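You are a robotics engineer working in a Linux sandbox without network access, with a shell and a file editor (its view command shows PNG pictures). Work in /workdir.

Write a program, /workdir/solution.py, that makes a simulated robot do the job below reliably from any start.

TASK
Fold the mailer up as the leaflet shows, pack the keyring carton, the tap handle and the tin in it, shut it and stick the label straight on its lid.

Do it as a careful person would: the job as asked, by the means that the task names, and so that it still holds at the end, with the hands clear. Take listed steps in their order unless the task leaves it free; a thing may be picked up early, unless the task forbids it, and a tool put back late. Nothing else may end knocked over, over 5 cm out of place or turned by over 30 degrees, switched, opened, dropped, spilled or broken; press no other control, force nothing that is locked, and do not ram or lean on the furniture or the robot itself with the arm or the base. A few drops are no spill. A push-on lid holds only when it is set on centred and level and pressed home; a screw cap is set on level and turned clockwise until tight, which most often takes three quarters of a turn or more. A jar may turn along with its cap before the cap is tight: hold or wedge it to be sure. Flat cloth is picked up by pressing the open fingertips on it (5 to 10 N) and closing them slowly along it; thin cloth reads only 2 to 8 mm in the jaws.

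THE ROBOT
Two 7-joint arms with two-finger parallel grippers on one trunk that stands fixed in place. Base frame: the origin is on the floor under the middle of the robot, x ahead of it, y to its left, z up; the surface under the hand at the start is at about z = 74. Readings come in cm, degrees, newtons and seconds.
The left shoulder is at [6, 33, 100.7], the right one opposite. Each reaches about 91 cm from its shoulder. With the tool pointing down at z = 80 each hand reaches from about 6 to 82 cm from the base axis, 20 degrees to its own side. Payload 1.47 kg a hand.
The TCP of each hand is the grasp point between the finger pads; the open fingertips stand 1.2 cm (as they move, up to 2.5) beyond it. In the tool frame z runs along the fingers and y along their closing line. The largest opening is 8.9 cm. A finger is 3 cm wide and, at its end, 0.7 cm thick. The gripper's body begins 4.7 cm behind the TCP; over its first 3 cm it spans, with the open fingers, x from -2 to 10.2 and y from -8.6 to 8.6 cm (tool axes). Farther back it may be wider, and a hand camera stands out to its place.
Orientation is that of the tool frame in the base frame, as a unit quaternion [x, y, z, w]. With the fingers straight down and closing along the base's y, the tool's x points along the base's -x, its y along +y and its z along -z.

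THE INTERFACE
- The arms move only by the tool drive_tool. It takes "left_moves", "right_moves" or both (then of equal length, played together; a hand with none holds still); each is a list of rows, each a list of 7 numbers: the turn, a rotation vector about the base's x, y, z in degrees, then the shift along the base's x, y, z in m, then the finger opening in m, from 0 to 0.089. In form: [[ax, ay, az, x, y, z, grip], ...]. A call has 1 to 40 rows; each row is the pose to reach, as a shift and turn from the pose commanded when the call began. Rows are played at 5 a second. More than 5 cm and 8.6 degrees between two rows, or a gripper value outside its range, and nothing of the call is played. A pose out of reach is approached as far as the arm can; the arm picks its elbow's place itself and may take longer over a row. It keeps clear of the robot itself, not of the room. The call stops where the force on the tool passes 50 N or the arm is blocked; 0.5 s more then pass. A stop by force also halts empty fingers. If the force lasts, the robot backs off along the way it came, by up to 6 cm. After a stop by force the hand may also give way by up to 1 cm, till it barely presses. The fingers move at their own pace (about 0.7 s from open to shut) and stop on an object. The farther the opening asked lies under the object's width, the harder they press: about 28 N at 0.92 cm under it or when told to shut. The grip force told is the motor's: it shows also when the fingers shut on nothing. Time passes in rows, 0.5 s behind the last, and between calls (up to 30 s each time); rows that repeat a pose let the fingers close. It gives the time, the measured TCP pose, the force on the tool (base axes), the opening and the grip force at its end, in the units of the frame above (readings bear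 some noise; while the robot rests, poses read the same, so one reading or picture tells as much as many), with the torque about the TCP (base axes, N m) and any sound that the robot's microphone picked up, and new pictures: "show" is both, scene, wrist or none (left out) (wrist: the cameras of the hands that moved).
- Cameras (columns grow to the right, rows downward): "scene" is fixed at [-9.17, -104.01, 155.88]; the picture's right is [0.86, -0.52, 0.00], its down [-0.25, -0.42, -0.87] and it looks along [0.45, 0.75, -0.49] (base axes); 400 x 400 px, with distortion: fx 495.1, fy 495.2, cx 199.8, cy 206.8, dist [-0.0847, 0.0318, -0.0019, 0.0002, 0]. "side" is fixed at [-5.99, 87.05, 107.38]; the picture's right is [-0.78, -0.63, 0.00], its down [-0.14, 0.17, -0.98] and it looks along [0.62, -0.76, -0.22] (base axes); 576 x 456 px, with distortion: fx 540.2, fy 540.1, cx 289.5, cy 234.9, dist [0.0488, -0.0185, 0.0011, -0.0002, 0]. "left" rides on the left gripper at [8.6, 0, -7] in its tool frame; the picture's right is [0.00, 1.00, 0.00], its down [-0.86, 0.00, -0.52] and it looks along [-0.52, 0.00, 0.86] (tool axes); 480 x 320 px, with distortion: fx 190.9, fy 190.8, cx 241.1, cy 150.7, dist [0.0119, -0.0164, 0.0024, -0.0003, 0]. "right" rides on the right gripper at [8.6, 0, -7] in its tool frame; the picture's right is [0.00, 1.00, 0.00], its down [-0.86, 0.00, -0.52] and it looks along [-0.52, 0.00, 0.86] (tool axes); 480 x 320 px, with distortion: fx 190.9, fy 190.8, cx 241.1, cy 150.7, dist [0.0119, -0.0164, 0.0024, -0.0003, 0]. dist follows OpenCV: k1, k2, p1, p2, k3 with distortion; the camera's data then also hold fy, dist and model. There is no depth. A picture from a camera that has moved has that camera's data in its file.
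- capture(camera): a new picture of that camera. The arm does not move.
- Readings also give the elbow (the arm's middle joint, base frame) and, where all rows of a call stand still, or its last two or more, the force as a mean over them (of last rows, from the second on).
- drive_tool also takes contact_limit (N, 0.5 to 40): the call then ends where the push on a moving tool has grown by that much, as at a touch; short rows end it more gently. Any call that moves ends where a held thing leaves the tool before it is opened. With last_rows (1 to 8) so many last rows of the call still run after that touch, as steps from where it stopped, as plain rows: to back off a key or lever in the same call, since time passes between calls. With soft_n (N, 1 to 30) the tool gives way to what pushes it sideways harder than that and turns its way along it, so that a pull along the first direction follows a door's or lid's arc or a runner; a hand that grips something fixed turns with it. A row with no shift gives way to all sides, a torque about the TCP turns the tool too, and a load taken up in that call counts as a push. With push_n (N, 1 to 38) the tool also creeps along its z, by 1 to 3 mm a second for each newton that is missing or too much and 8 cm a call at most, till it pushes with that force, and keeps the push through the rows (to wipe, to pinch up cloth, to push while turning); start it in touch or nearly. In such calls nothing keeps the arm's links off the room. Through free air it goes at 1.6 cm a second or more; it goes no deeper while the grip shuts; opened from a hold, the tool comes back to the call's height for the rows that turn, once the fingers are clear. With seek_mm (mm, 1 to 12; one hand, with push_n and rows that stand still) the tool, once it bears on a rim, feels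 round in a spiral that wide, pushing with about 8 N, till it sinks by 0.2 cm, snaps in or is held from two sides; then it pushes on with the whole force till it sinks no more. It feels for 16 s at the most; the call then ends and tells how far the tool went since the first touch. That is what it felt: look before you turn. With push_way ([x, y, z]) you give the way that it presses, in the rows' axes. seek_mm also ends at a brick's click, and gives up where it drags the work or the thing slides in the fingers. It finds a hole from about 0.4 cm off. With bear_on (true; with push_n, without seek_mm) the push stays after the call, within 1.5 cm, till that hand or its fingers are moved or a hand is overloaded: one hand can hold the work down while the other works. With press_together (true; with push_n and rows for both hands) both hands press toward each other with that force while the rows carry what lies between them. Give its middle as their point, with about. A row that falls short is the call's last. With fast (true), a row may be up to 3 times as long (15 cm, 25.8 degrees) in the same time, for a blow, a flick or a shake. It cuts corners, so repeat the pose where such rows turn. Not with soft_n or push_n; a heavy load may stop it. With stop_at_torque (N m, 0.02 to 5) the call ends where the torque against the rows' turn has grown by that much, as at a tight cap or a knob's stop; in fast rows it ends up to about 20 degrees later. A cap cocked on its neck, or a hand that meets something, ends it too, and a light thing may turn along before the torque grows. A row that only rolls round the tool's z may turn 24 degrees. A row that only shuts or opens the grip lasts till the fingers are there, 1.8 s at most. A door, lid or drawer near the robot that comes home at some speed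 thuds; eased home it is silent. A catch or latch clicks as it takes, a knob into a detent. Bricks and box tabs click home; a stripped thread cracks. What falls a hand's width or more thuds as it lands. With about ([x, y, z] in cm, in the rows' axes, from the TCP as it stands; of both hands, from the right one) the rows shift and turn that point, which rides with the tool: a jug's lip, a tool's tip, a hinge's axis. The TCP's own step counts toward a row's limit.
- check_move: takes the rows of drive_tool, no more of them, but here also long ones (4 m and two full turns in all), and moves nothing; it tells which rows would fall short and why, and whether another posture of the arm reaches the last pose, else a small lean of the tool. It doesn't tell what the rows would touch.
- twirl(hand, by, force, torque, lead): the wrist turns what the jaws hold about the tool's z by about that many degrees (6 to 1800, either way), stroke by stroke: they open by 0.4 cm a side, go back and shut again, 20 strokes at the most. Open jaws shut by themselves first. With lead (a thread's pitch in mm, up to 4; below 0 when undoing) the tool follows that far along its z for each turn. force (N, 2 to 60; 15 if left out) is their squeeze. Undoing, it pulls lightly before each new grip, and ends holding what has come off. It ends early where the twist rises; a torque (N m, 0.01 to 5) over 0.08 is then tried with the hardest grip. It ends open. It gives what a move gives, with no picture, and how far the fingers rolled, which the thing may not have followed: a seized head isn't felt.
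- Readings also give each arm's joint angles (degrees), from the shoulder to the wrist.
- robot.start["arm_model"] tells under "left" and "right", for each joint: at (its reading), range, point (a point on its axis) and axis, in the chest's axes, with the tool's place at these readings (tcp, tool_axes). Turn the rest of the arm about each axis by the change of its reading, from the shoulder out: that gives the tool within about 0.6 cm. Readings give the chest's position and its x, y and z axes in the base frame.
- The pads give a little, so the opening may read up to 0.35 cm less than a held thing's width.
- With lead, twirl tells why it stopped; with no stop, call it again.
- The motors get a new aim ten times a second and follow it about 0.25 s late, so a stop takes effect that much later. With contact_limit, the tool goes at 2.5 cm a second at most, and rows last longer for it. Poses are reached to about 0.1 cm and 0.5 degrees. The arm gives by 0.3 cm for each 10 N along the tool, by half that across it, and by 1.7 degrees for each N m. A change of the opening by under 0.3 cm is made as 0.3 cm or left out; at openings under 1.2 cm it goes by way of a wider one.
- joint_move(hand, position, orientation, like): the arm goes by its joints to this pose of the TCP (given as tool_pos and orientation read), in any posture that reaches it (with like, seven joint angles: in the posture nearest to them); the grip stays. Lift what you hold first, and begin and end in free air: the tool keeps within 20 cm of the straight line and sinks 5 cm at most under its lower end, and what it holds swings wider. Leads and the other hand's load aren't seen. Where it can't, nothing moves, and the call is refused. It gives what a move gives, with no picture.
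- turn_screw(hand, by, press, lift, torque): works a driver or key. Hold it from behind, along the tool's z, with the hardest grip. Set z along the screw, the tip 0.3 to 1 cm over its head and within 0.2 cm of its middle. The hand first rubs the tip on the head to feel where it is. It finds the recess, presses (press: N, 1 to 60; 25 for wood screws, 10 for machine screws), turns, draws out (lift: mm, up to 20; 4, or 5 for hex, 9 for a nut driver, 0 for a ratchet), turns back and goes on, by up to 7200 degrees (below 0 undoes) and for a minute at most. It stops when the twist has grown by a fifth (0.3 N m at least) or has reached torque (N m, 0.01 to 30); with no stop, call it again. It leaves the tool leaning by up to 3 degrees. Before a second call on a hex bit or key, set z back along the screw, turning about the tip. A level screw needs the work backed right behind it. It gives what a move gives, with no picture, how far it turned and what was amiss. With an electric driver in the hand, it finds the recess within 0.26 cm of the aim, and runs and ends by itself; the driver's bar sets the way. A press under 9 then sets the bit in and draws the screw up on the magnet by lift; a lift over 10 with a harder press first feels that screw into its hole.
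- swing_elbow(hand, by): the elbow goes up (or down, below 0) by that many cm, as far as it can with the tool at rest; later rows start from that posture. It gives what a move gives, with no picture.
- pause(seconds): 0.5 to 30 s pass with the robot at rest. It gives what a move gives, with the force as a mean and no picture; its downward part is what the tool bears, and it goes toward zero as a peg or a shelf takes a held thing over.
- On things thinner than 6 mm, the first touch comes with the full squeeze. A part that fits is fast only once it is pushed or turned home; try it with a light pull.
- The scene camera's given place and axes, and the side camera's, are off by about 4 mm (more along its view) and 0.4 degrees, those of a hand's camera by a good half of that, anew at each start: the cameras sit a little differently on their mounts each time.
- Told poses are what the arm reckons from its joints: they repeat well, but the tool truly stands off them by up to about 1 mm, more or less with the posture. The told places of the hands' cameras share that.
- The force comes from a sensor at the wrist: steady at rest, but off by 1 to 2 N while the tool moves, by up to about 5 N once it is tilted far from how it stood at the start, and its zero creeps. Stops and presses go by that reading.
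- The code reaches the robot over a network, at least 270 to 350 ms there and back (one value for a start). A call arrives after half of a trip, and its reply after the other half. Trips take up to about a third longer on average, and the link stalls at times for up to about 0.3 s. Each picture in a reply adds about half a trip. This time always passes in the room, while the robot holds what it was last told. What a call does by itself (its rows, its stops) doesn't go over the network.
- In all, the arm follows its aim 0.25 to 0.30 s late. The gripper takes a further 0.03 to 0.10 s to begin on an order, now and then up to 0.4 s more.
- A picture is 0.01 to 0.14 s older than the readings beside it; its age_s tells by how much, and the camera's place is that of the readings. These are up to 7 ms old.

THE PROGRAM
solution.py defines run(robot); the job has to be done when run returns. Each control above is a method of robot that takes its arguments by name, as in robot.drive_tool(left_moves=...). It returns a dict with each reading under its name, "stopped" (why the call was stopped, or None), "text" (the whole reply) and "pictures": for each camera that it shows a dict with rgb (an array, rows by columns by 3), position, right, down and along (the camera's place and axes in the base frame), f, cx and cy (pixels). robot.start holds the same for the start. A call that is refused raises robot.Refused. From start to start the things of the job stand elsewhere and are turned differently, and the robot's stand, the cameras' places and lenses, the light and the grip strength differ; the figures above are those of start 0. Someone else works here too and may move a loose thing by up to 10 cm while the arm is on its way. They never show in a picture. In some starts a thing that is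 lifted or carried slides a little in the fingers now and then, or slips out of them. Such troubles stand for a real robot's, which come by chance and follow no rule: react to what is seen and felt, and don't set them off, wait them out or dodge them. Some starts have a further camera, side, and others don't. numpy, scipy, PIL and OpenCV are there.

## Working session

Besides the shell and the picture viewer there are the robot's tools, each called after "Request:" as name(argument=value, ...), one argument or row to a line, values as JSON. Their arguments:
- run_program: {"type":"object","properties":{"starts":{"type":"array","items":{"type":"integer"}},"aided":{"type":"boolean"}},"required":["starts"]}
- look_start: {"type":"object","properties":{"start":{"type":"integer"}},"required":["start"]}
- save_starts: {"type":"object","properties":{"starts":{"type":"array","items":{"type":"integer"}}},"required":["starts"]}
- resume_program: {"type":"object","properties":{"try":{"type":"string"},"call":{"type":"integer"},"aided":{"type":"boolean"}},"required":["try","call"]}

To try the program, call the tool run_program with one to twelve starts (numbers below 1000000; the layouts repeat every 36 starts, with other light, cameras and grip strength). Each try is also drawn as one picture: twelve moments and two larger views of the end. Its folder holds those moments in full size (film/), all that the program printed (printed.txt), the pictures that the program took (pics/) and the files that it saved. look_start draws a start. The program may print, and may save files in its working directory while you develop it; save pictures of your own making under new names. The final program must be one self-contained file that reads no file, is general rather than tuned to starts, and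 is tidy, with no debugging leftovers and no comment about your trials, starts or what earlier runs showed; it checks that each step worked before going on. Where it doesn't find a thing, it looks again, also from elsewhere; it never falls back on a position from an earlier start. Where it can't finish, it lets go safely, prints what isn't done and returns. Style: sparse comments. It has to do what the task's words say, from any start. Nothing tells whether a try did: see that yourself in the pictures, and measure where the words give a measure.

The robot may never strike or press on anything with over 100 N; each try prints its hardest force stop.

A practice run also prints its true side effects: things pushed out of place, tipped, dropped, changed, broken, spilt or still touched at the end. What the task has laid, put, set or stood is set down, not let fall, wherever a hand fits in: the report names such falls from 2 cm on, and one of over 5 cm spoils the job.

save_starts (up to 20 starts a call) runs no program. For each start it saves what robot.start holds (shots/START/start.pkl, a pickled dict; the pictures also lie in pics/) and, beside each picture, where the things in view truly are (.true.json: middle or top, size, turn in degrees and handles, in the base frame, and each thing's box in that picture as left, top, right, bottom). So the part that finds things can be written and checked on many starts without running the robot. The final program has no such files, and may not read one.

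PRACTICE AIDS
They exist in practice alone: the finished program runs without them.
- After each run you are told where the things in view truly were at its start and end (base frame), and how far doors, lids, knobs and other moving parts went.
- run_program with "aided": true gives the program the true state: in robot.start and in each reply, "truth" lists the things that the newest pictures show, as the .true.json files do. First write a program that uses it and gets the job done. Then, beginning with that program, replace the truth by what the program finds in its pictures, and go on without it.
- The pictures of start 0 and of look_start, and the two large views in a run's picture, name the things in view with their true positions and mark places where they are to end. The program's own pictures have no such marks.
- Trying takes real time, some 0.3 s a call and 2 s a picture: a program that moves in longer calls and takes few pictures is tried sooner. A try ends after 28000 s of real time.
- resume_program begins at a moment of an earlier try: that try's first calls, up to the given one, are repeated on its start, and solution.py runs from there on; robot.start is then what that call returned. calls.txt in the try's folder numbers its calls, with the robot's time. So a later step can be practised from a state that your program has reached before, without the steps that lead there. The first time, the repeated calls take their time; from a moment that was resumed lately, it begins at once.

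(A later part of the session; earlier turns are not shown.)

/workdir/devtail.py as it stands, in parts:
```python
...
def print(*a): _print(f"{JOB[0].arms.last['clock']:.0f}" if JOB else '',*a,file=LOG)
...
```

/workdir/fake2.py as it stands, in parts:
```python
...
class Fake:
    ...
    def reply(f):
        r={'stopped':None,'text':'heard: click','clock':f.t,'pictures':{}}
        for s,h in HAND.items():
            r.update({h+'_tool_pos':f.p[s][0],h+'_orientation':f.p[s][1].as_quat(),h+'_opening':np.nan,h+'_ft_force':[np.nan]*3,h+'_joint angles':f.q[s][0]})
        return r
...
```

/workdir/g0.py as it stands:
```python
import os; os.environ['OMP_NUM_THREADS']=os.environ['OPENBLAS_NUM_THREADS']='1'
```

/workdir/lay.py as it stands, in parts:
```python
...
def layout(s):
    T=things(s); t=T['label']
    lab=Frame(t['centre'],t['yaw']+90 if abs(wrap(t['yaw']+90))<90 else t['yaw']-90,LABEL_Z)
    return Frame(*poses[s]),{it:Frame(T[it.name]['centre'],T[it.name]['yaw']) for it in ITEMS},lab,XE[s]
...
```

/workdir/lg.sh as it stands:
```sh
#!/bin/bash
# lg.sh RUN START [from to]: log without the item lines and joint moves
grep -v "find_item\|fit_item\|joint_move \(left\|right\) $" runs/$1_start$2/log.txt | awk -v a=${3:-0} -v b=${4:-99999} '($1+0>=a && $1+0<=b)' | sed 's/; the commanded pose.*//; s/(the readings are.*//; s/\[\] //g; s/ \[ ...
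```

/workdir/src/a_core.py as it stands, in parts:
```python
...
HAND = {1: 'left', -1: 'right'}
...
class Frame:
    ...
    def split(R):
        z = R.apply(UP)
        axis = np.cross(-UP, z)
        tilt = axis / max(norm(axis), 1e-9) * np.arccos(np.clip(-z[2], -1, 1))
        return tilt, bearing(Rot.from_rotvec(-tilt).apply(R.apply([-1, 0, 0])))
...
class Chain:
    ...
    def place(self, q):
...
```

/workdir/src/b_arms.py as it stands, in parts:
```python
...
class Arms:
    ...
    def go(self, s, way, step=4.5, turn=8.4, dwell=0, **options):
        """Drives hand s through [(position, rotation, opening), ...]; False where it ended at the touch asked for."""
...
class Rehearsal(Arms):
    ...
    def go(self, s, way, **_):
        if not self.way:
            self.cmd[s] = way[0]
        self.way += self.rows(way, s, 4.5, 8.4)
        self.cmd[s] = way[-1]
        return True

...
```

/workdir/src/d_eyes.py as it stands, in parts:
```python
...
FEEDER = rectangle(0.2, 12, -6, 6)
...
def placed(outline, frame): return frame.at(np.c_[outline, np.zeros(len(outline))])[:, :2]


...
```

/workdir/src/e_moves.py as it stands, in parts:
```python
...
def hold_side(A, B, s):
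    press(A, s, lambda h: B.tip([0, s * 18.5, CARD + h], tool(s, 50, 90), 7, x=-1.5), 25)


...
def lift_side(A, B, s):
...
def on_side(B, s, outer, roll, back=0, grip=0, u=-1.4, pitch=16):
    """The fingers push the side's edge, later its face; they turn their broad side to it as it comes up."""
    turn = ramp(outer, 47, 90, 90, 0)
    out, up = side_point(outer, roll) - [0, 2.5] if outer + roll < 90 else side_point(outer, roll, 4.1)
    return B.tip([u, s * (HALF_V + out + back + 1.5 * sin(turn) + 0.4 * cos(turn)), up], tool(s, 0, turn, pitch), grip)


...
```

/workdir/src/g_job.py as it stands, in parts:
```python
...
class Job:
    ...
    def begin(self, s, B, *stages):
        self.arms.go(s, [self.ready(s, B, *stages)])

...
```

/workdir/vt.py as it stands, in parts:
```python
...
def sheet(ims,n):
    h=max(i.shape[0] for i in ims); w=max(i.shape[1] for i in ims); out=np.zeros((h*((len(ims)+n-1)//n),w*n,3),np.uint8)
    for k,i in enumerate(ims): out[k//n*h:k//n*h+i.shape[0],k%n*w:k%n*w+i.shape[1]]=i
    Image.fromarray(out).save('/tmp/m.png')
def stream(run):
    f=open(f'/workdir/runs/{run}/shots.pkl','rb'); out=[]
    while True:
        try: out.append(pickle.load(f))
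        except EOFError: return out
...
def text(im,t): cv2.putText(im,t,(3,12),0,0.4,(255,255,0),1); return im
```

```bash
cd /workdir && sed -n 60,150p src/a_core.py; cat > t12.py <<'E'
from vt import *
ims=[]
for a in sys.argv[1:]:
    run,t,name=a.split(':'); D=[d for d in stream(run) if isinstance(d,dict) and d['name']==name]
    d=min(D,key=lambda d:abs(d['clock']-float(t))); im=d['pic']['rgb']; z=500/im.shape[1]
    ims.append(text(cv2.resize(im,None,fx=z,fy=z,interpolation=cv2.INTER_CUBIC),f"{run} {name} {d['clock']:.0f}"))
sheet(ims,3)
E
python3 t12.py 060_start16:293:scene 060_start16:293:right 060_start9:917:left 060_start9:930:scene 060_start17:789:scene 060_start17:827:scene; ls runs/060_start16/film
```

```text
    def at(self, p): return self.o + self.R.apply(p)
    def local(self, p): return self.R.inv().apply(np.asarray(p, float) - self.o)

    def tip(self, p, R, grip=0, x=0, y=0):
        """The pose that puts the point (x, y) of the fingertips' plane at p."""
        R = self.R * R
        return self.at(p) - R.apply([x, y, tip_length(grip)]), R, grip


def backed(pose, by):
    return pose[0] - pose[1].apply([0, 0, by]), pose[1], pose[2]


def between(a, b, step=4.0, turn=8.4, count=None):
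    """Poses from a (left out) to b."""
    spin = (b[1] * a[1].inv()).as_rotvec()
    count = count or max(1, int(np.ceil(max(norm(b[0] - a[0]) / step, np.degrees(norm(spin)) / turn) - 1e-6)))
    return [(a[0] + (b[0] - a[0]) * t, Rot.from_rotvec(spin * t) * a[1], a[2] + (b[2] - a[2]) * t)
            for t in np.arange(1, count + 1) / count]


def rolling(a, b):
    """The two straight ways from pose a to pose b: rolling the short way round, and the long way."""
    def split(R):
        z = R.apply(UP)
        axis = np.cross(-UP, z)
        tilt = axis / max(norm(axis), 1e-9) * np.arccos(np.clip(-z[2], -1, 1))
        return tilt, bearing(Rot.from_rotvec(-tilt).apply(R.apply([-1, 0, 0])))
    (tilt0, roll0), (tilt1, roll1) = split(a[1]), split(b[1])
    short, ways = wrap(roll1 - roll0), []
    for turn in (short, short - np.copysign(360, short)):
        count = int(max(norm(b[0] - a[0]) / 4.5, np.hypot(turn, np.degrees(norm(tilt1 - tilt0))) / 8)) + 1
        ways.append([(a[0] + (b[0] - a[0]) * t, Rot.from_rotvec(tilt0 + (tilt1 - tilt0) * t) * rz(roll0 + turn * t) * DOWN,
                      a[2] + (b[2] - a[2]) * t) for t in np.arange(1, count + 1) / count])
    return ways


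class Chain:
    """An arm's kinematics, for many postures at once. Like the robot, it follows the tool with the least joint motion."""

    def __init__(self, s, model, chest):
        self.s, self.at, self.limits = s, np.array(model['at']), np.array(model['range'])
        self.points, self.axes = np.array(model['point']) + chest, np.array(model['axis'])
        self.tcp, self.turn = np.array(model['tcp']) + chest, np.array(model['tool_axes']).T
        self.skew = [np.cross(np.eye(3), a / norm(a)) for a in self.axes]
        self.seeds = np.random.default_rng(0).uniform([-90, -50, -90, 60, -130, 20, -180], [90, 60, 90, 140, 130, 120, 180], (160, 7))

    def place(self, q):
        M, t, points, axes = np.tile(np.eye(3), (len(q), 1, 1)), np.zeros((len(q), 3)), [], []
        for p, a, K, by in zip(self.points, self.axes, self.skew, np.radians(q - self.at).T[..., None, None]):
            points.append(M @ p + t)
            axes.append(M @ a)
            M = M @ (np.eye(3) + np.sin(by) * K + (1 - np.cos(by)) * (K @ K))
            t = points[-1] - M @ p
        return M @ self.tcp + t, M @ self.turn, np.stack(points, 1), np.stack(axes, 1)

    def reach(self, q, pose, steps=6):
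        goal = pose[1].as_matrix()
        for step in range(steps + 1):
            p, M, points, axes = self.place(q)
            error = np.c_[(pose[0] - p) / 25, Rot.from_matrix(goal @ M.transpose(0, 2, 1)).as_rotvec()]
            there = norm(error) < 4e-3
            if there.all() or step == steps:
                return q, there, points
            J = np.concatenate([np.cross(axes, p[:, None] - points) / 25, axes], 2)
            change = (J @ np.linalg.solve(J.transpose(0, 2, 1) @ J + 1e-4 * np.eye(6), error[..., None]))[..., 0]
            q = q + np.degrees(change * np.minimum(1, 0.4 / (np.abs(change).max(1, keepdims=True) + 1e-9)))

    def postures(self, pose):
        q, there, _ = self.reach(self.seeds, pose, 25)
        return wrap(q[there])

    def follow(self, q, way):
        """How much room each posture keeps along the way, in degrees: to the stops, to singular places and to the table."""
        room = np.full(len(q), 90.0)
        for pose in way:
            alive = room > -60
            if not alive.any():
                break
            before = q[alive]
            now, there, points = self.reach(before, pose)
            elbow, wrist = points[:, 3], points[:, 5]
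            room[alive] = np.min([
                room[alive], (now - self.limits[:, 0]).min(1), (self.limits[:, 1] - now).min(1), np.where(there, 90, -90),
                now[:, 3] - 30, 35 - np.abs(now - before).max(1),
                2 * (elbow[:, 2] - TABLE - 18), 2 * (self.s * elbow[:, 1] - 12), 4 * (wrist[:, 2] - TABLE - 10.5)], 0)
            q = q.copy()
            q[alive] = now
        return room
00_0s.png
01_19s.png
02_54s.png
03_80s.png
04_119s.png
05_150s.png
06_210s.png
07_258s.png
08_316s.png
09_368s.png
10_429s.png
11_451s.png
```

View /tmp/m.png

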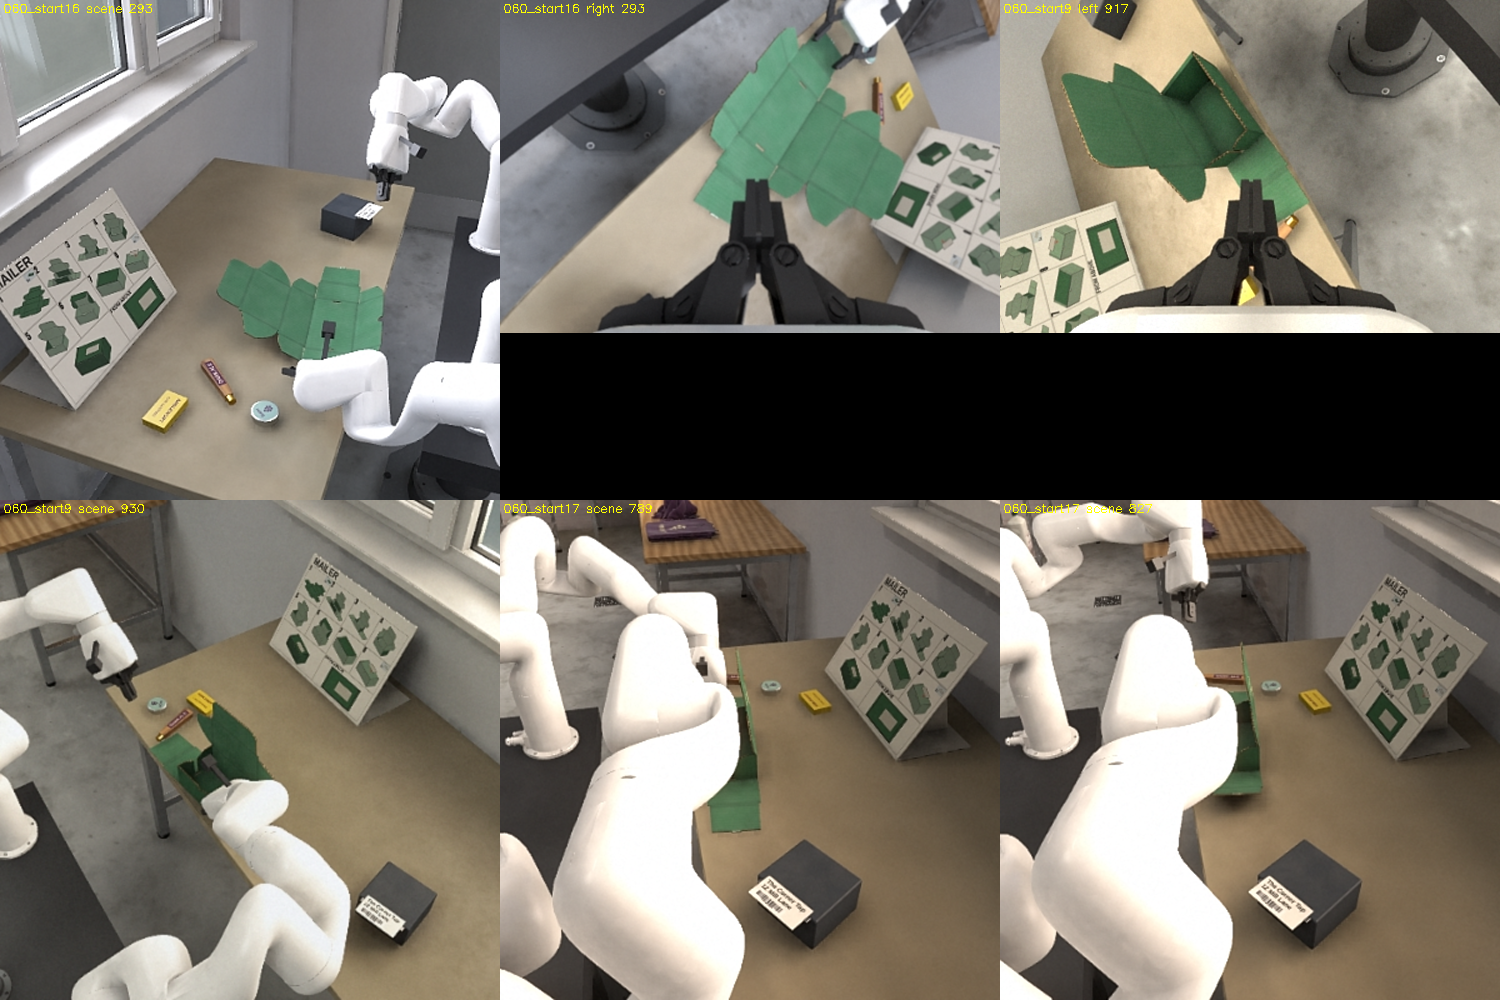

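```bash
cd /workdir && grep -n "def hand_solids" -B3 -A32 src/d_eyes.py; head -c 600 runs/060_start16/joints.jsonl; echo; grep -n "blocked" runs/060_start16/calls.txt | head -3; sed -n 1,3p runs/060_start16/calls.txt; grep "item\|DRAG\|GOAL\|BLANK" runs/060_start9/log.txt | cut -c1-110 | head -60
```

```text
4-def block(x, y, z): return np.array([(a, b, c) for a in x for b in y for c in z], float)
5-
6-
7:def hand_solids(opening):
8-    """The gripper with its camera, as the corners of convex pieces in the tool's frame."""
9-    half, tip = opening / 2, tip_length(opening)
10-    parts = [block((-2.2, 3.9), (-5.5, 5.5), (-4.5, -7.5)), block((-5.9, 3.9), (-5.5, 5.5), (-7.5, -14)),
11-             block((3.9, 10.4), (-2.4, 2.4), (-6.3, -13))]
12-    for e in (1, -1):
13-        knuckle = block((-1.7, 1.7), (e * (half - 0.2), e * (half + 1.5)), (tip - 4.3,))
14-        parts.append(np.r_[knuckle, block((-1.7, 1.7), (e * (half - 0.2), e * (half + 0.9)), (tip + 0.15,))])
15-        parts.append(np.r_[knuckle, block((-2.1, 2.1), (0, e * (6.2 + 0.58 * half)), (tip - 6.3, -7))])
16-    return parts
17-
18-
19-def robot_solids(arms):
20-    solids = []
21-    for s in HAND:
22-        p, R = arms.pose(s)
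23-        solids += [p + R.apply(part) for part in hand_solids(arms.opening(s))]
24-        joints = arms.chains[s].place(arms.joints(s))[2][0]
25-        bones = [joints[0] - 30 * UP, joints[0], joints[3], joints[5], joints[6] - R.apply([0, 0, 9]), p - R.apply([0, 0, 17])]
26-        for a, b, r in zip(bones, bones[1:], (7, 7, 6, 5.5, 4.5)):
27-            ball = np.r_[block(*[(-r, r)] * 3) * 0.65, 1.1 * r * np.eye(3), -1.1 * r * np.eye(3)]
28-            solids += [np.r_[a + (b - a) * t + ball, a + (b - a) * (t + 0.25) + ball] for t in (0, 0.25, 0.5, 0.75)]
29-    return solids
30-
31-
32-def lookup(image, pixels, outside=0.0):
33-    shape, pixels = pixels.shape[:-1], pixels.reshape(-1, 2).astype(np.float32)
34-    padded = np.r_[pixels, np.zeros((-len(pixels) % 1024, 2), np.float32)].reshape(-1, 1024, 2)
35-    values = cv2.remap(image, padded, None, cv2.INTER_LINEAR, borderValue=(outside,) * 4)
36-    return values.reshape(-1, *image.shape[2:])[:len(pixels)].reshape(shape + image.shape[2:])
37-
38-
39-class View:

1 3.2 s drive_tool
2 6.6 s drive_tool
3 6.9 s capture
12 BLANK [68.9, 0.7, 199.7] err [0.0, 0.2, -0.3]
12   find_item keyring carton 0.60 @75.2,39.4,99 off 0.3,0.3,0
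12   find_item keyring carton 0.60 @75.6,37.4,18 off 0.7,-1.7,-81
12   find_item tin 0.89 @55.6,34.6,0 off -0.1,0.4,0
12   find_item tin 0.31 @97.6,18.6,0 off 41.9,-15.6,0
12   find_item tap handle 0.73 @55.6,22.2,45 off -0.1,0.3,-4
12   find_item tap handle 0.59 @56.0,21.8,45 off 0.3,-0.1,-4
12 GOAL [51.0, 16.5, 5.0] 1 edge 46.0
12 DRAG keyring carton [65.5, 46.5]
18   find_item keyring carton 0.73 @75.0,39.2,99 off 0.0,0.1,0
18   fit_item keyring carton @75.0,39.1,99 off 0.1,0.0,0 0.55
18 DRAG keyring carton [65.5, 46.5]
39   find_item keyring carton 0.78 @66.0,46.5,99 off 0.2,0.3,0
39   fit_item keyring carton @66.0,46.3,100 off 0.2,0.1,1 0.63
39 DRAG tin [55.0, 51.0]
43   find_item tin 0.91 @55.9,34.6,0 off 0.1,0.4,0
43   fit_item tin @55.8,34.4,0 off 0.1,0.2,0 0.85
43 DRAG tin [56.5, 51.0]
68   find_item tin 0.92 @56.5,51.0,0 off 0.0,0.4,0
68   fit_item tin @56.6,50.9,0 off 0.1,0.3,0 0.85
68 DRAG tap handle [56.5, 43.5]
72   find_item tap handle 0.75 @55.9,22.2,45 off 0.1,0.3,-4
72   fit_item tap handle @55.8,21.9,49 off 0.1,0.0,-0 0.96
72 DRAG tap handle [58.0, 43.5]
94   find_item tap handle 0.62 @57.8,43.5,54 off -0.1,0.1,4
94   fit_item tap handle @57.9,43.5,50 off 0.0,0.1,-0 0.88
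94 DRAG tin [55.0, 52.5]
97   find_item tin 0.86 @56.6,50.9,0 off 0.1,0.3,0
97   fit_item tin @56.6,50.8,0 off 0.1,0.2,0 0.83
97 DRAG tin [55.0, 52.5]
119   find_item tin 0.39 @55.0,52.5,0 off 0.2,0.3,0
122   find_item tin 0.34 @43.8,19.6,0 off -11.0,-32.6,0
124   find_item tin 0.61 @54.8,52.9,0 off 0.0,0.7,0
124   fit_item tin @54.9,52.6,0 off 0.1,0.4,0 0.23
127   find_item tin 0.56 @54.9,52.4,0 off 0.1,0.2,0
127   fit_item tin @54.8,52.4,0 off 0.0,0.2,0 0.83
127 DRAG keyring carton [68.5, 42.0]
130   find_item keyring carton 0.70 @66.0,46.5,99 off 0.2,0.3,0
130   fit_item keyring carton @66.1,46.3,99 off 0.3,0.1,-0 0.58
176 BLANK [66.4, 9.7, 242.7] err [-0.0, -0.0, -0.3]
216 BLANK [66.0, 11.2, 251.9] err [0.0, 0.1, -0.1]
262 BLANK [60.9, 16.7, 289.8] err [0.0, 0.1, 0.0]
308 BLANK [56.6, 19.4, 326.5] err [-0.0, 0.1, -0.0]
352 BLANK [51.2, 17.3, -0.1] err [0.0, 0.1, -0.1]
352 DRAG tap handle [64.0, 55.5]
356   find_item tap handle 0.67 @56.2,45.0,27 off -0.1,0.2,-4
356   fit_item tap handle @56.3,45.0,31 off 0.0,0.2,0 0.91
401 BLANK [51.2, 16.2, 4.5] err [0.0, 0.1, 0.5]
411 BLANK [51.2, 16.2, 4.5] err [0.0, 0.1, 0.2]head: cannot open 'runs/060_start16/joints.jsonl' for reading: No such file or directory
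```

```bash
cd /workdir && cat fake2.py; sed -n 1,60p fake.py | cut -c1-220
```

```text
import g0
from lay import *
import g_job
from g_job import *
import t5
class Fake:
    class Refused(Exception): pass
    def __init__(f,start):
        f.start=pickle.load(open(f'/workdir/shots/{start}/start.pkl','rb')); r=f.start
        f.ch={s:Chain(s,r['arm_model'][HAND[s]],r['chest position']) for s in HAND}
        f.q={s:np.array([r[HAND[s]+'_joint angles']],float) for s in HAND}
        f.p={s:(np.array(r[HAND[s]+'_tool_pos'],float),Rot.from_quat(r[HAND[s]+'_orientation']),8.9) for s in HAND}
        f.t=0; f.bad={}; f.jm=0; f.near={}
    def reply(f):
        r={'stopped':None,'text':'heard: click','clock':f.t,'pictures':{}}
        for s,h in HAND.items():
            r.update({h+'_tool_pos':f.p[s][0],h+'_orientation':f.p[s][1].as_quat(),h+'_opening':np.nan,h+'_ft_force':[np.nan]*3,h+'_joint angles':f.q[s][0]})
        return r
    def who(f):
        fr=sys._getframe(3); names=[]
        while fr: names.append(fr.f_code.co_name); fr=fr.f_back
        names=[n for n in names if n not in('go','send','together','prepare','attempt','held_work','pry','press','<lambda>','drive_tool')]
        return '<'.join(names[:3] if names[0] in('travel',) else names[:1])
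    def put(f,s,pose):
        c=f.ch[s]; room=c.follow(f.q[s],[pose])[0]; q0=f.q[s][0]; f.q[s],ok,P=c.reach(f.q[s],pose); f.p[s]=pose; q=f.q[s][0]; P=P[0]
        if room<3: 
            m={**{f'j{i+1}':min(q[i]-c.limits[i,0],c.limits[i,1]-q[i]) for i in range(7)},'reach':90 if ok[0] else -90,'str':q[3]-30,'fast':35-np.abs(q-q0).max(),'ez':2*(P[3,2]-92),'ey':2*(s*P[3,1]-12),'wz':4*(P[5,2]-84.5)}
            k=f.who()+'LR'[s<0]; f.bad[k]=min(f.bad.get(k,(99,)),(round(room),min(m,key=m.get)))
    def drive_tool(f,left_moves=None,right_moves=None,push_n=None,push_way=None,**kw):
        for s,w in ((1,left_moves),(-1,right_moves)):
          P=f.p[s]
          for r in w or []:
            extra=np.array(push_way)*0.8 if push_n else 0
            f.put(s,(P[0]+np.array(r[3:6])*100+extra,Rot.from_rotvec(np.radians(r[:3]))*P[1],r[6]*100))
        f.t+=0.9+0.2*len(left_moves or right_moves)
        return f.reply()
    def joint_move(f,hand,position,orientation,like):
        s=1 if hand=='left' else -1; pose=(np.array(position),Rot.from_quat(orientation),f.p[s][2])
        f.q[s]=f.ch[s].reach(np.array([like],float),pose,60)[0]; f.p[s]=pose; f.t+=3; f.jm+=1
        return f.reply()
def sim(st):
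    B,I,L,xe=layout(st); R=Fake(st); t0=time.time()
    class J(Job):
        def survey(j):
            for s in HAND: j.travel(s,[(np.array([52,24*s,TABLE+38]),tool(s,0,90),0)]); j.go_home(s)
            j.state=np.r_[B.o[:2],B.yaw,np.zeros(16)]; j.items=dict(I); j.label=L; j.edge=xe
            return Layout(j.arms,xe,L,t5.leaflet(st,B,I))
        def seek(j,item): j.travel(1,[overhead(1,j.items[item].o)])
        def seek_label(j): j.travel(-1,[overhead(-1,j.label.o)])
        def find_blank(j): pass
        def slide(j,poses,z,spots,*a):
            Job.slide(j,poses,z,spots,*a)
            if len(spots)==2 and z<76:
                p=poses[0]+0.7*(poses[-1]-poses[0]); j.state[:3]=*carried([(-PIVOT,0)],p)[0],p[2]; out.append('S')
        def slid(j,item,turn): return 0,0
        def label_on_lid(j): return True
        def label_grasp(j): r=Job.label_grasp(j); out.append(r); return r
        def look(j,e=None):
            for c,a in (e or {}).items(): j.state[3+CREASES.index(c)]=a
    out=[]; g_job.Job=J; g_job.print=lambda *a: None if a[0].startswith('The mailer is') else out.append(a); run(R); g_job.Job=Job
    print(st,f'T{R.t:.0f} jm{R.jm} cpu{time.time()-t0:.0f}',*out,R.bad,flush=True)
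if __name__=='__main__':
    for st in map(int,sys.argv[1:]): sim(st)
import pickle, core
from core import *
core.log=lambda *a: None
class Fake:
    class Refused(Exception): pass
    def __init__(f,start=0):
        f.start=pickle.load(open(f'/workdir/shots/{start}/start.pkl','rb')); r=f.start
        f.ch={s:Chain(r['arm_model'][HAND[s]],r['chest position']) for s in HAND}
        f.q={s:np.array(r[HAND[s]+'_joint angles'],float) for s in HAND}
        f.p={s:(np.array(r[HAND[s]+'_tool_pos'],float),Rot.from_quat(r[HAND[s]+'_orientation']),8.9) for s in HAND}
        f.t=0; f.trace=[]; f.tag=''; f.forces={s:np.zeros(3) for s in HAND}
    def reply(f):
        r={'stopped':None,'text':'','clock':f.t,'pictures':{}}
        for s,h in HAND.items():
            r.update({h+'_tool_pos':f.p[s][0],h+'_orientation':f.p[s][1].as_quat(),h+'_opening':f.p[s][2],h+'_ft_force':f.forces[s],h+'_joint angles':f.q[s]})
        return r
    def put(f,s,pose):
        c=f.ch[s]; q0=f.q[s]; q,ok=c.reach(q0,pose); f.q[s]=q; f.p[s]=pose
        room=np.minimum(q-c.limits[:,0],c.limits[:,1]-q)
        f.trace.append(dict(tag=f.tag,s=s,pose=pose,q=q,ok=ok,room=room.min(),j=int(room.argmin())+1,dq=np.abs(q-q0).max(),other=f.q[-s],otherpose=f.p[-s]))
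    def drive_tool(f,left_moves=None,right_moves=None,push_n=None,push_way=None,**kw):
        ways={s:w for s,w in ((1,left_moves),(-1,right_moves)) if w}; P=dict(f.p)
        for k in range(len(next(iter(ways.values())))):
            for s,w in ways.items():
                r=w[k]; extra=np.array(push_way)*0.8 if push_n else 0
                f.put(s,(P[s][0]+np.array(r[3:6])*100+extra,Rot.from_rotvec(np.radians(r[:3]))*P[s][1],r[6]*100))
            f.t+=0.2
        f.t+=0.9
        return f.reply()
    def joint_move(f,hand,position,orientation,like):
        s=1 if hand=='left' else -1; pose=(np.array(position),Rot.from_quat(orientation),f.p[s][2])
        f.q[s]=f.ch[s].reach(np.array(like,float),pose,60)[0]; f.put(s,pose); f.t+=3
        return f.reply()
    def capture(f,camera): return {'pictures':{}}
    def pause(f,seconds): f.t+=seconds; return f.reply()
```

```bash
cd /workdir && cat > t13.py <<'E'
from fake2 import *
from vt import stream
def setup(run,t):
    D=[d for d in stream(run) if isinstance(d,dict)]; d=min(D,key=lambda d:abs(d['clock']-t))
    R=Fake(int(run.split('start')[1])%36)
    for s in HAND: R.q[s]=np.reshape(d['q'][s],(1,7)); R.p[s]=(d['pose'][s][0],Rot.from_quat(d['pose'][s][1]),d['pose'][s][2])
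    j=Job(R); j.arms.last=R.reply(); j.arms.cmd={s:R.p[s] for s in HAND}; j.state=d['state']; j.folding=True
    return R,j
np.set_printoptions(precision=1,suppress=True,linewidth=170)
def show(R,s): print('LR'[s<0],R.q[s][0],'elbow/j5/j6/j7',R.ch[s].place(R.q[s])[2][0][3:].round(1).tolist(),'tcp',R.p[s][0])
if __name__=='__main__':
    R,j=setup('060_start16',293); print('label',layout(16)[2].o,layout(16)[2].yaw, placed(FEEDER,layout(16)[2]))
    j.begin(-1,j.box,hold_side); hold_side(j.arms,j.box,-1); show(R,-1); show(R,1)
    R,j=setup('060_start17',789); show(R,1)
    j.begin(-1,j.box,lift_side,roll_side,close_side,seat_side); lift_side(j.arms,j.box,-1); show(R,-1)
    B=j.box;s=-1
    for a in (52,62,72,82): j.arms.go(s,[on_side(B,s,a,42)]); show(R,-1)
    print(R.ch[1].points,R.ch[1].at,R.ch[1].tcp)
E
python3 t13.py; W=200 ./lg.sh 060 17 750 830; grep -A3 "^.* 81[0-9]\.. s" runs/060_start17/calls.txt | head
```

```text
label [ 40.6 -26.4  81.5] -16.0 [[ 39.1 -32.2]
 [ 50.5 -35.5]
 [ 53.8 -23.9]
 [ 42.4 -20.7]]
R [ 123.   -89.6 -111.7  132.1  -72.    29.8  -42.6] elbow/j5/j6/j7 [[26.1, -54.9, 98.9], [40.6, -25.0, 87.5], [40.6, -25.0, 87.5], [44.2, -13.4, 85.6]] tcp [42.7 -2.1 75.9]
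L [  65.2  -63.5 -111.1  148.1  -26.1   43.1  -99.6] elbow/j5/j6/j7 [[-0.9, 59.6, 112.1], [27.7, 52.6, 93.0], [27.7, 52.6, 93.0], [36.0, 46.8, 85.9]] tcp [37.5 35.3 76.5]
L [  83.2  -69.6 -100.8  142.7  -35.5   48.9  -82.1] elbow/j5/j6/j7 [[7.8, 61.2, 110.0], [36.4, 45.1, 97.4], [36.4, 45.1, 97.4], [42.9, 36.6, 91.4]] tcp [41.6 25.9 80.9]
R [-13.   28.   68.6 122.6 -56.7  51.8   7.8] elbow/j5/j6/j7 [[22.1, -31.7, 125.7], [34.0, -2.9, 109.5], [34.0, -2.9, 109.5], [37.0, 4.3, 99.9]] tcp [41.6  3.7 85.7]
R [-10.   32.2  69.  117.2 -55.9  56.6  -3.7] elbow/j5/j6/j7 [[23.8, -31.2, 124.5], [34.8, -0.9, 110.6], [34.8, -0.9, 110.6], [37.7, 6.4, 101.0]] tcp [41.8  5.8 86.6]
R [ -7.1  36.4  69.8 112.7 -58.4  61.  -23.3] elbow/j5/j6/j7 [[25.3, -30.5, 123.2], [35.3, 1.0, 111.2], [35.3, 1.0, 111.2], [37.9, 8.2, 101.6]] tcp [42.   7.7 87.2]
R [ -3.3  40.9  69.9 107.7 -61.1  65.2 -43. ] elbow/j5/j6/j7 [[26.8, -29.3, 121.7], [35.7, 3.2, 111.5], [35.7, 3.2, 111.5], [38.2, 10.4, 101.8]] tcp [42.3  9.8 87.4]
R [  1.2  45.4  69.6 102.3 -63.7  68.9 -63.1] elbow/j5/j6/j7 [[28.0, -27.6, 120.0], [36.1, 5.5, 111.4], [36.1, 5.5, 111.4], [38.5, 12.7, 101.7]] tcp [42.6 12.1 87.3]
[[  6.   33.  100.7]
 [  6.   33.  100.7]
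 [ -5.3  17.3 122.7]
 [ -1.1  18.4 125.7]
 [ 30.1  32.7 133.2]
 [ 30.1  32.7 133.2]
 [ 36.7  36.5 123.6]] [-54.4 -41.2  31.8 126.1  20.3  90.5 150.8] [ 36.7  36.5 108.6]
750   fold_front R -2,1,2 -1,0,0
753 LOOK @46.0,20.3,353 q0.80 err -0.3,0.1,-0.1 FW=71
770   hold_front L -1,0,3g0.3 -3,-1,15g0.3
770 LOOK @45.9,20.4,352 q0.74 FW=89
787   fold_front_ear R 0,0,0 3,0,0 0,0,0
789 LOOK @46.1,20.5,352 q0.74 RFE=86(92)
814   lift_side R 0,0,0 -1,-2,7 -1,-7,6 0,-6,2 0,-5,0 0,-4,0 0,-2,0 1,-2,1 1,-1,0
814   STOP stopped in row 8 (left hand): the force on the tool passed its limit at 50 N 
817 Trouble: stopped in row 8 (left hand): the force on the tool passed its limit at 50 N 
818   roll_side R 0,-1,0
827 LOOK @47.1,22.9,352 q0.90 ROW=16? RWT=8(18) RIW=8(1)
397 810.3 s drive_tool
398 812.5 s drive_tool
399 814.4 s drive_tool
400 816.8 s drive_tool
401 818.5 s drive_tool
402 820.6 s drive_tool
403 822.5 s drive_tool
404 824.3 s drive_tool
```

```bash
cd /workdir && g(){ awk -v a=$2 -v b=$3 '($1+0>=a && $1+0<=b)' runs/060_start$1/log.txt | grep -v "joint_move\|Trouble: stopped\|find_item" | cut -c1-130; }; echo == 35; g 35 480 790; echo == 3; g 3 555 620; echo == 24; g 24 560 700;  echo == 21; g 21 735 790
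```

```text
== 35
484   roll_side L 0,1,1 1,0,2 0,0,1 0,0,1
492   close_side L 1,2,5 1,-1,7g2.3 0,3,7g1.0 0,0,1
497   seat_side L 0,0,0 -7,5,21* 0,0,0
500 LOOK @50.7,-5.4,353 q0.83 err 0.7,0.1,0.1 BW=93(88)
500   OVERRIDE [0]
517   hold_front L 0,0,0g0.3 -1,0,9g0.3
517 LOOK @50.4,-5.1,353 q0.95 err 0.4,0.4,0.1 FW=89
532   fold_front_ear R 1,0,-1 1,0,-1 0,0,0
534 LOOK @50.6,-4.9,354 q0.92 err 0.3,0.5,-0.5 RFE=86(90)
565   lift_side R 1,0,0 -1,-1,7 -1,-7,6 1,-6,0 0,-6,0 0,-4,0 0,-3,1 1,-2,1 0,-1,1g2.2
575   roll_side R 0,-1,1 0,0,2 1,0,1 0,-1,2
583   close_side R 1,-8,8 3,-4,7g2.4 1,-10,10g1.0 0,0,0*
588   seat_side R 0,0,0 -4,-6,22 0,0,0
590 LOOK @50.6,-5.0,353 q0.95 err 0.4,0.5,-0.6 BW=92
602   fit_item keyring carton @67.3,34.6,36 off 0.0,0.5,-7 0.37
613   pick_up L 0,0,0 0,0,0 0,0,3g5.1 0,0,0g4.8
613   STOP stopped in row 1 (left hand): the held thing left the tool; the commanded pose is now the measured one
615   bring L 0,0,0
621 LOOK @50.5,-5.1,354 q0.90 err 0.4,0.3,0.1
625   fit_item keyring carton @66.9,34.6,36 off -0.2,0.5,-0 0.29
647   pick_up L 0,0,0 0,0,0 0,0,1g4.9 0,0,-1g4.9
647   fit_item keyring carton @53.4,22.7,-7 off -0.1,-0.1,-1 0.59
651   bring L 0,0,0g4.9
661   stow L 0,0,0g4.9 0,0,0g4.9 0,0,1g4.9 0,0,0 0,1,0
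665 LOOK @50.8,-5.2,354 q0.91 err 0.4,0.3,0.0
670   fit_item tin @45.7,29.0,0 off 0.0,0.5,0 0.90
688   pick_up L 0,0,0 0,0,0 1,0,0g5.3 0,0,0g5.3
688   fit_item tin @54.5,22.6,0 off 0.7,-0.1,0 0.85
694   bring L 0,0,0g5.3
703   stow L 0,0,0g5.3 0,0,0g5.3 0,0,1g5.3 0,0,0 0,0,0
707 LOOK @50.7,-5.2,354 q0.91 err 0.3,0.3,-0.1
711   fit_item tap handle @60.9,24.3,285 off 0.0,0.3,0 0.94
724   pick_up L 0,0,0 1,0,0 1,0,0g2.4 1,0,-1g2.4
724   fit_item tap handle @53.7,22.7,265 off -0.1,0.3,1 0.61
724   bring L 0,0,-1g2.4
724   STOP stopped in row 4 (left hand): the held thing left the tool; the commanded pose is now the measured one
727   stow L 0,0,0
733 LOOK @50.7,-5.2,354 q0.90 err 0.3,0.3,0.0
737   fit_item tap handle @53.4,21.9,264 off -0.0,0.2,0 0.96
739   fit_item tap handle @53.4,22.1,264 off -0.0,0.4,0 0.98
750   pick_up L 0,0,0 0,0,0 0,0,0g2.4 1,0,-1g2.4
750   fit_item tap handle @53.6,22.6,264 off -0.0,0.3,0 0.63
755   bring L 1,0,-1g2.4
764   stow L 0,0,-1g2.4 1,0,0g2.4 0,0,1g2.4 0,0,0 0,0,0
767 LOOK @50.7,-5.2,354 q0.90 err 0.3,0.3,-0.0
779   hold_wall R 0,0,0g1.0 -2,-3,10g1.0
779 LOOK @50.6,-5.0,354 q0.82
== 3
567   fit_item keyring carton @60.8,46.1,127 off 0.2,0.1,-1 0.63
576 Trouble: the keyring carton is not between the fingers
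578   pick_up L 0,0,0 0,0,0 -1,0,1
585 LOOK @50.5,6.8,0 q0.91 err 0.3,-0.0,-0.2
589   fit_item keyring carton @67.6,41.9,130 off -0.1,0.2,-1 0.88
591   fit_item keyring carton @67.7,41.9,130 off 0.0,0.2,-1 0.86
609   pick_up L 0,0,-1 0,0,0 0,0,0g4.9 0,0,-1g4.9
609   fit_item keyring carton @50.2,34.4,2 off -0.1,-0.1,1 0.68
613   bring L 0,0,0g4.9
== 24
564   stow L 0,0,0g4.9 0,0,0g4.9 0,0,1g4.9 0,0,1 0,0,0
568 LOOK @46.4,0.7,4 q0.92 err -0.2,0.1,-0.2
573   fit_item tin @56.2,28.2,0 off -0.2,-0.1,0 0.85
584 Trouble: a finger came down on something by the tin
586   pick_up L 0,0,0 0,0,2
593 LOOK @46.4,0.7,4 q0.93 err -0.2,0.1,-0.2
598   fit_item tin @54.3,22.0,0 off -0.1,-0.2,0 1.00
600   fit_item tin @54.3,22.1,0 off -0.1,-0.1,0 0.85
616   pick_up L 0,0,0 0,0,0 0,0,0g5.3 0,0,0g5.3
616   fit_item tin @44.4,28.8,0 off -0.0,0.1,0 0.36
620   bring L 0,0,0g5.3
630   stow L -1,0,0g5.3 0,0,0g5.3 0,0,1g5.3 0,0,0 0,0,0
633 LOOK @46.4,0.7,4 q0.93
638   fit_item tap handle @48.7,35.1,17 off -0.3,-0.1,-0 0.97
654   pick_up L -1,0,1 0,0,0 0,0,0g2.4 -1,0,-1g2.4
654   fit_item tap handle @44.2,28.8,94 off -0.0,-0.1,-0 0.26
659   bring L 0,0,0g2.4
668   stow L 0,0,0g2.4 0,0,0g2.4 -1,-1,1g2.4 0,0,0 0,0,0
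674 LOOK @46.4,0.7,5 q0.93
687   hold_wall R 0,0,0g1.0 -3,-3,11g1.0
687 LOOK @46.3,0.8,5 q0.91 err -0.3,-0.0,-0.4
== 21
746   SHORT left hand out of reach, approached as far as the arm can: row 3 (row 3: joint 7 at its end (1 is at the shoulder); sho
748 Trouble: the left arm fell short
759 LOOK @49.5,10.7,1 q0.92
763   fit_item tin @57.8,37.4,0 off -0.2,0.2,0 0.88
788   pick_up L -1,0,0 -1,0,0 0,0,0g5.3 0,0,0g5.3
788   fit_item tin @49.5,38.8,60 off 0.2,0.2,0 0.65
```

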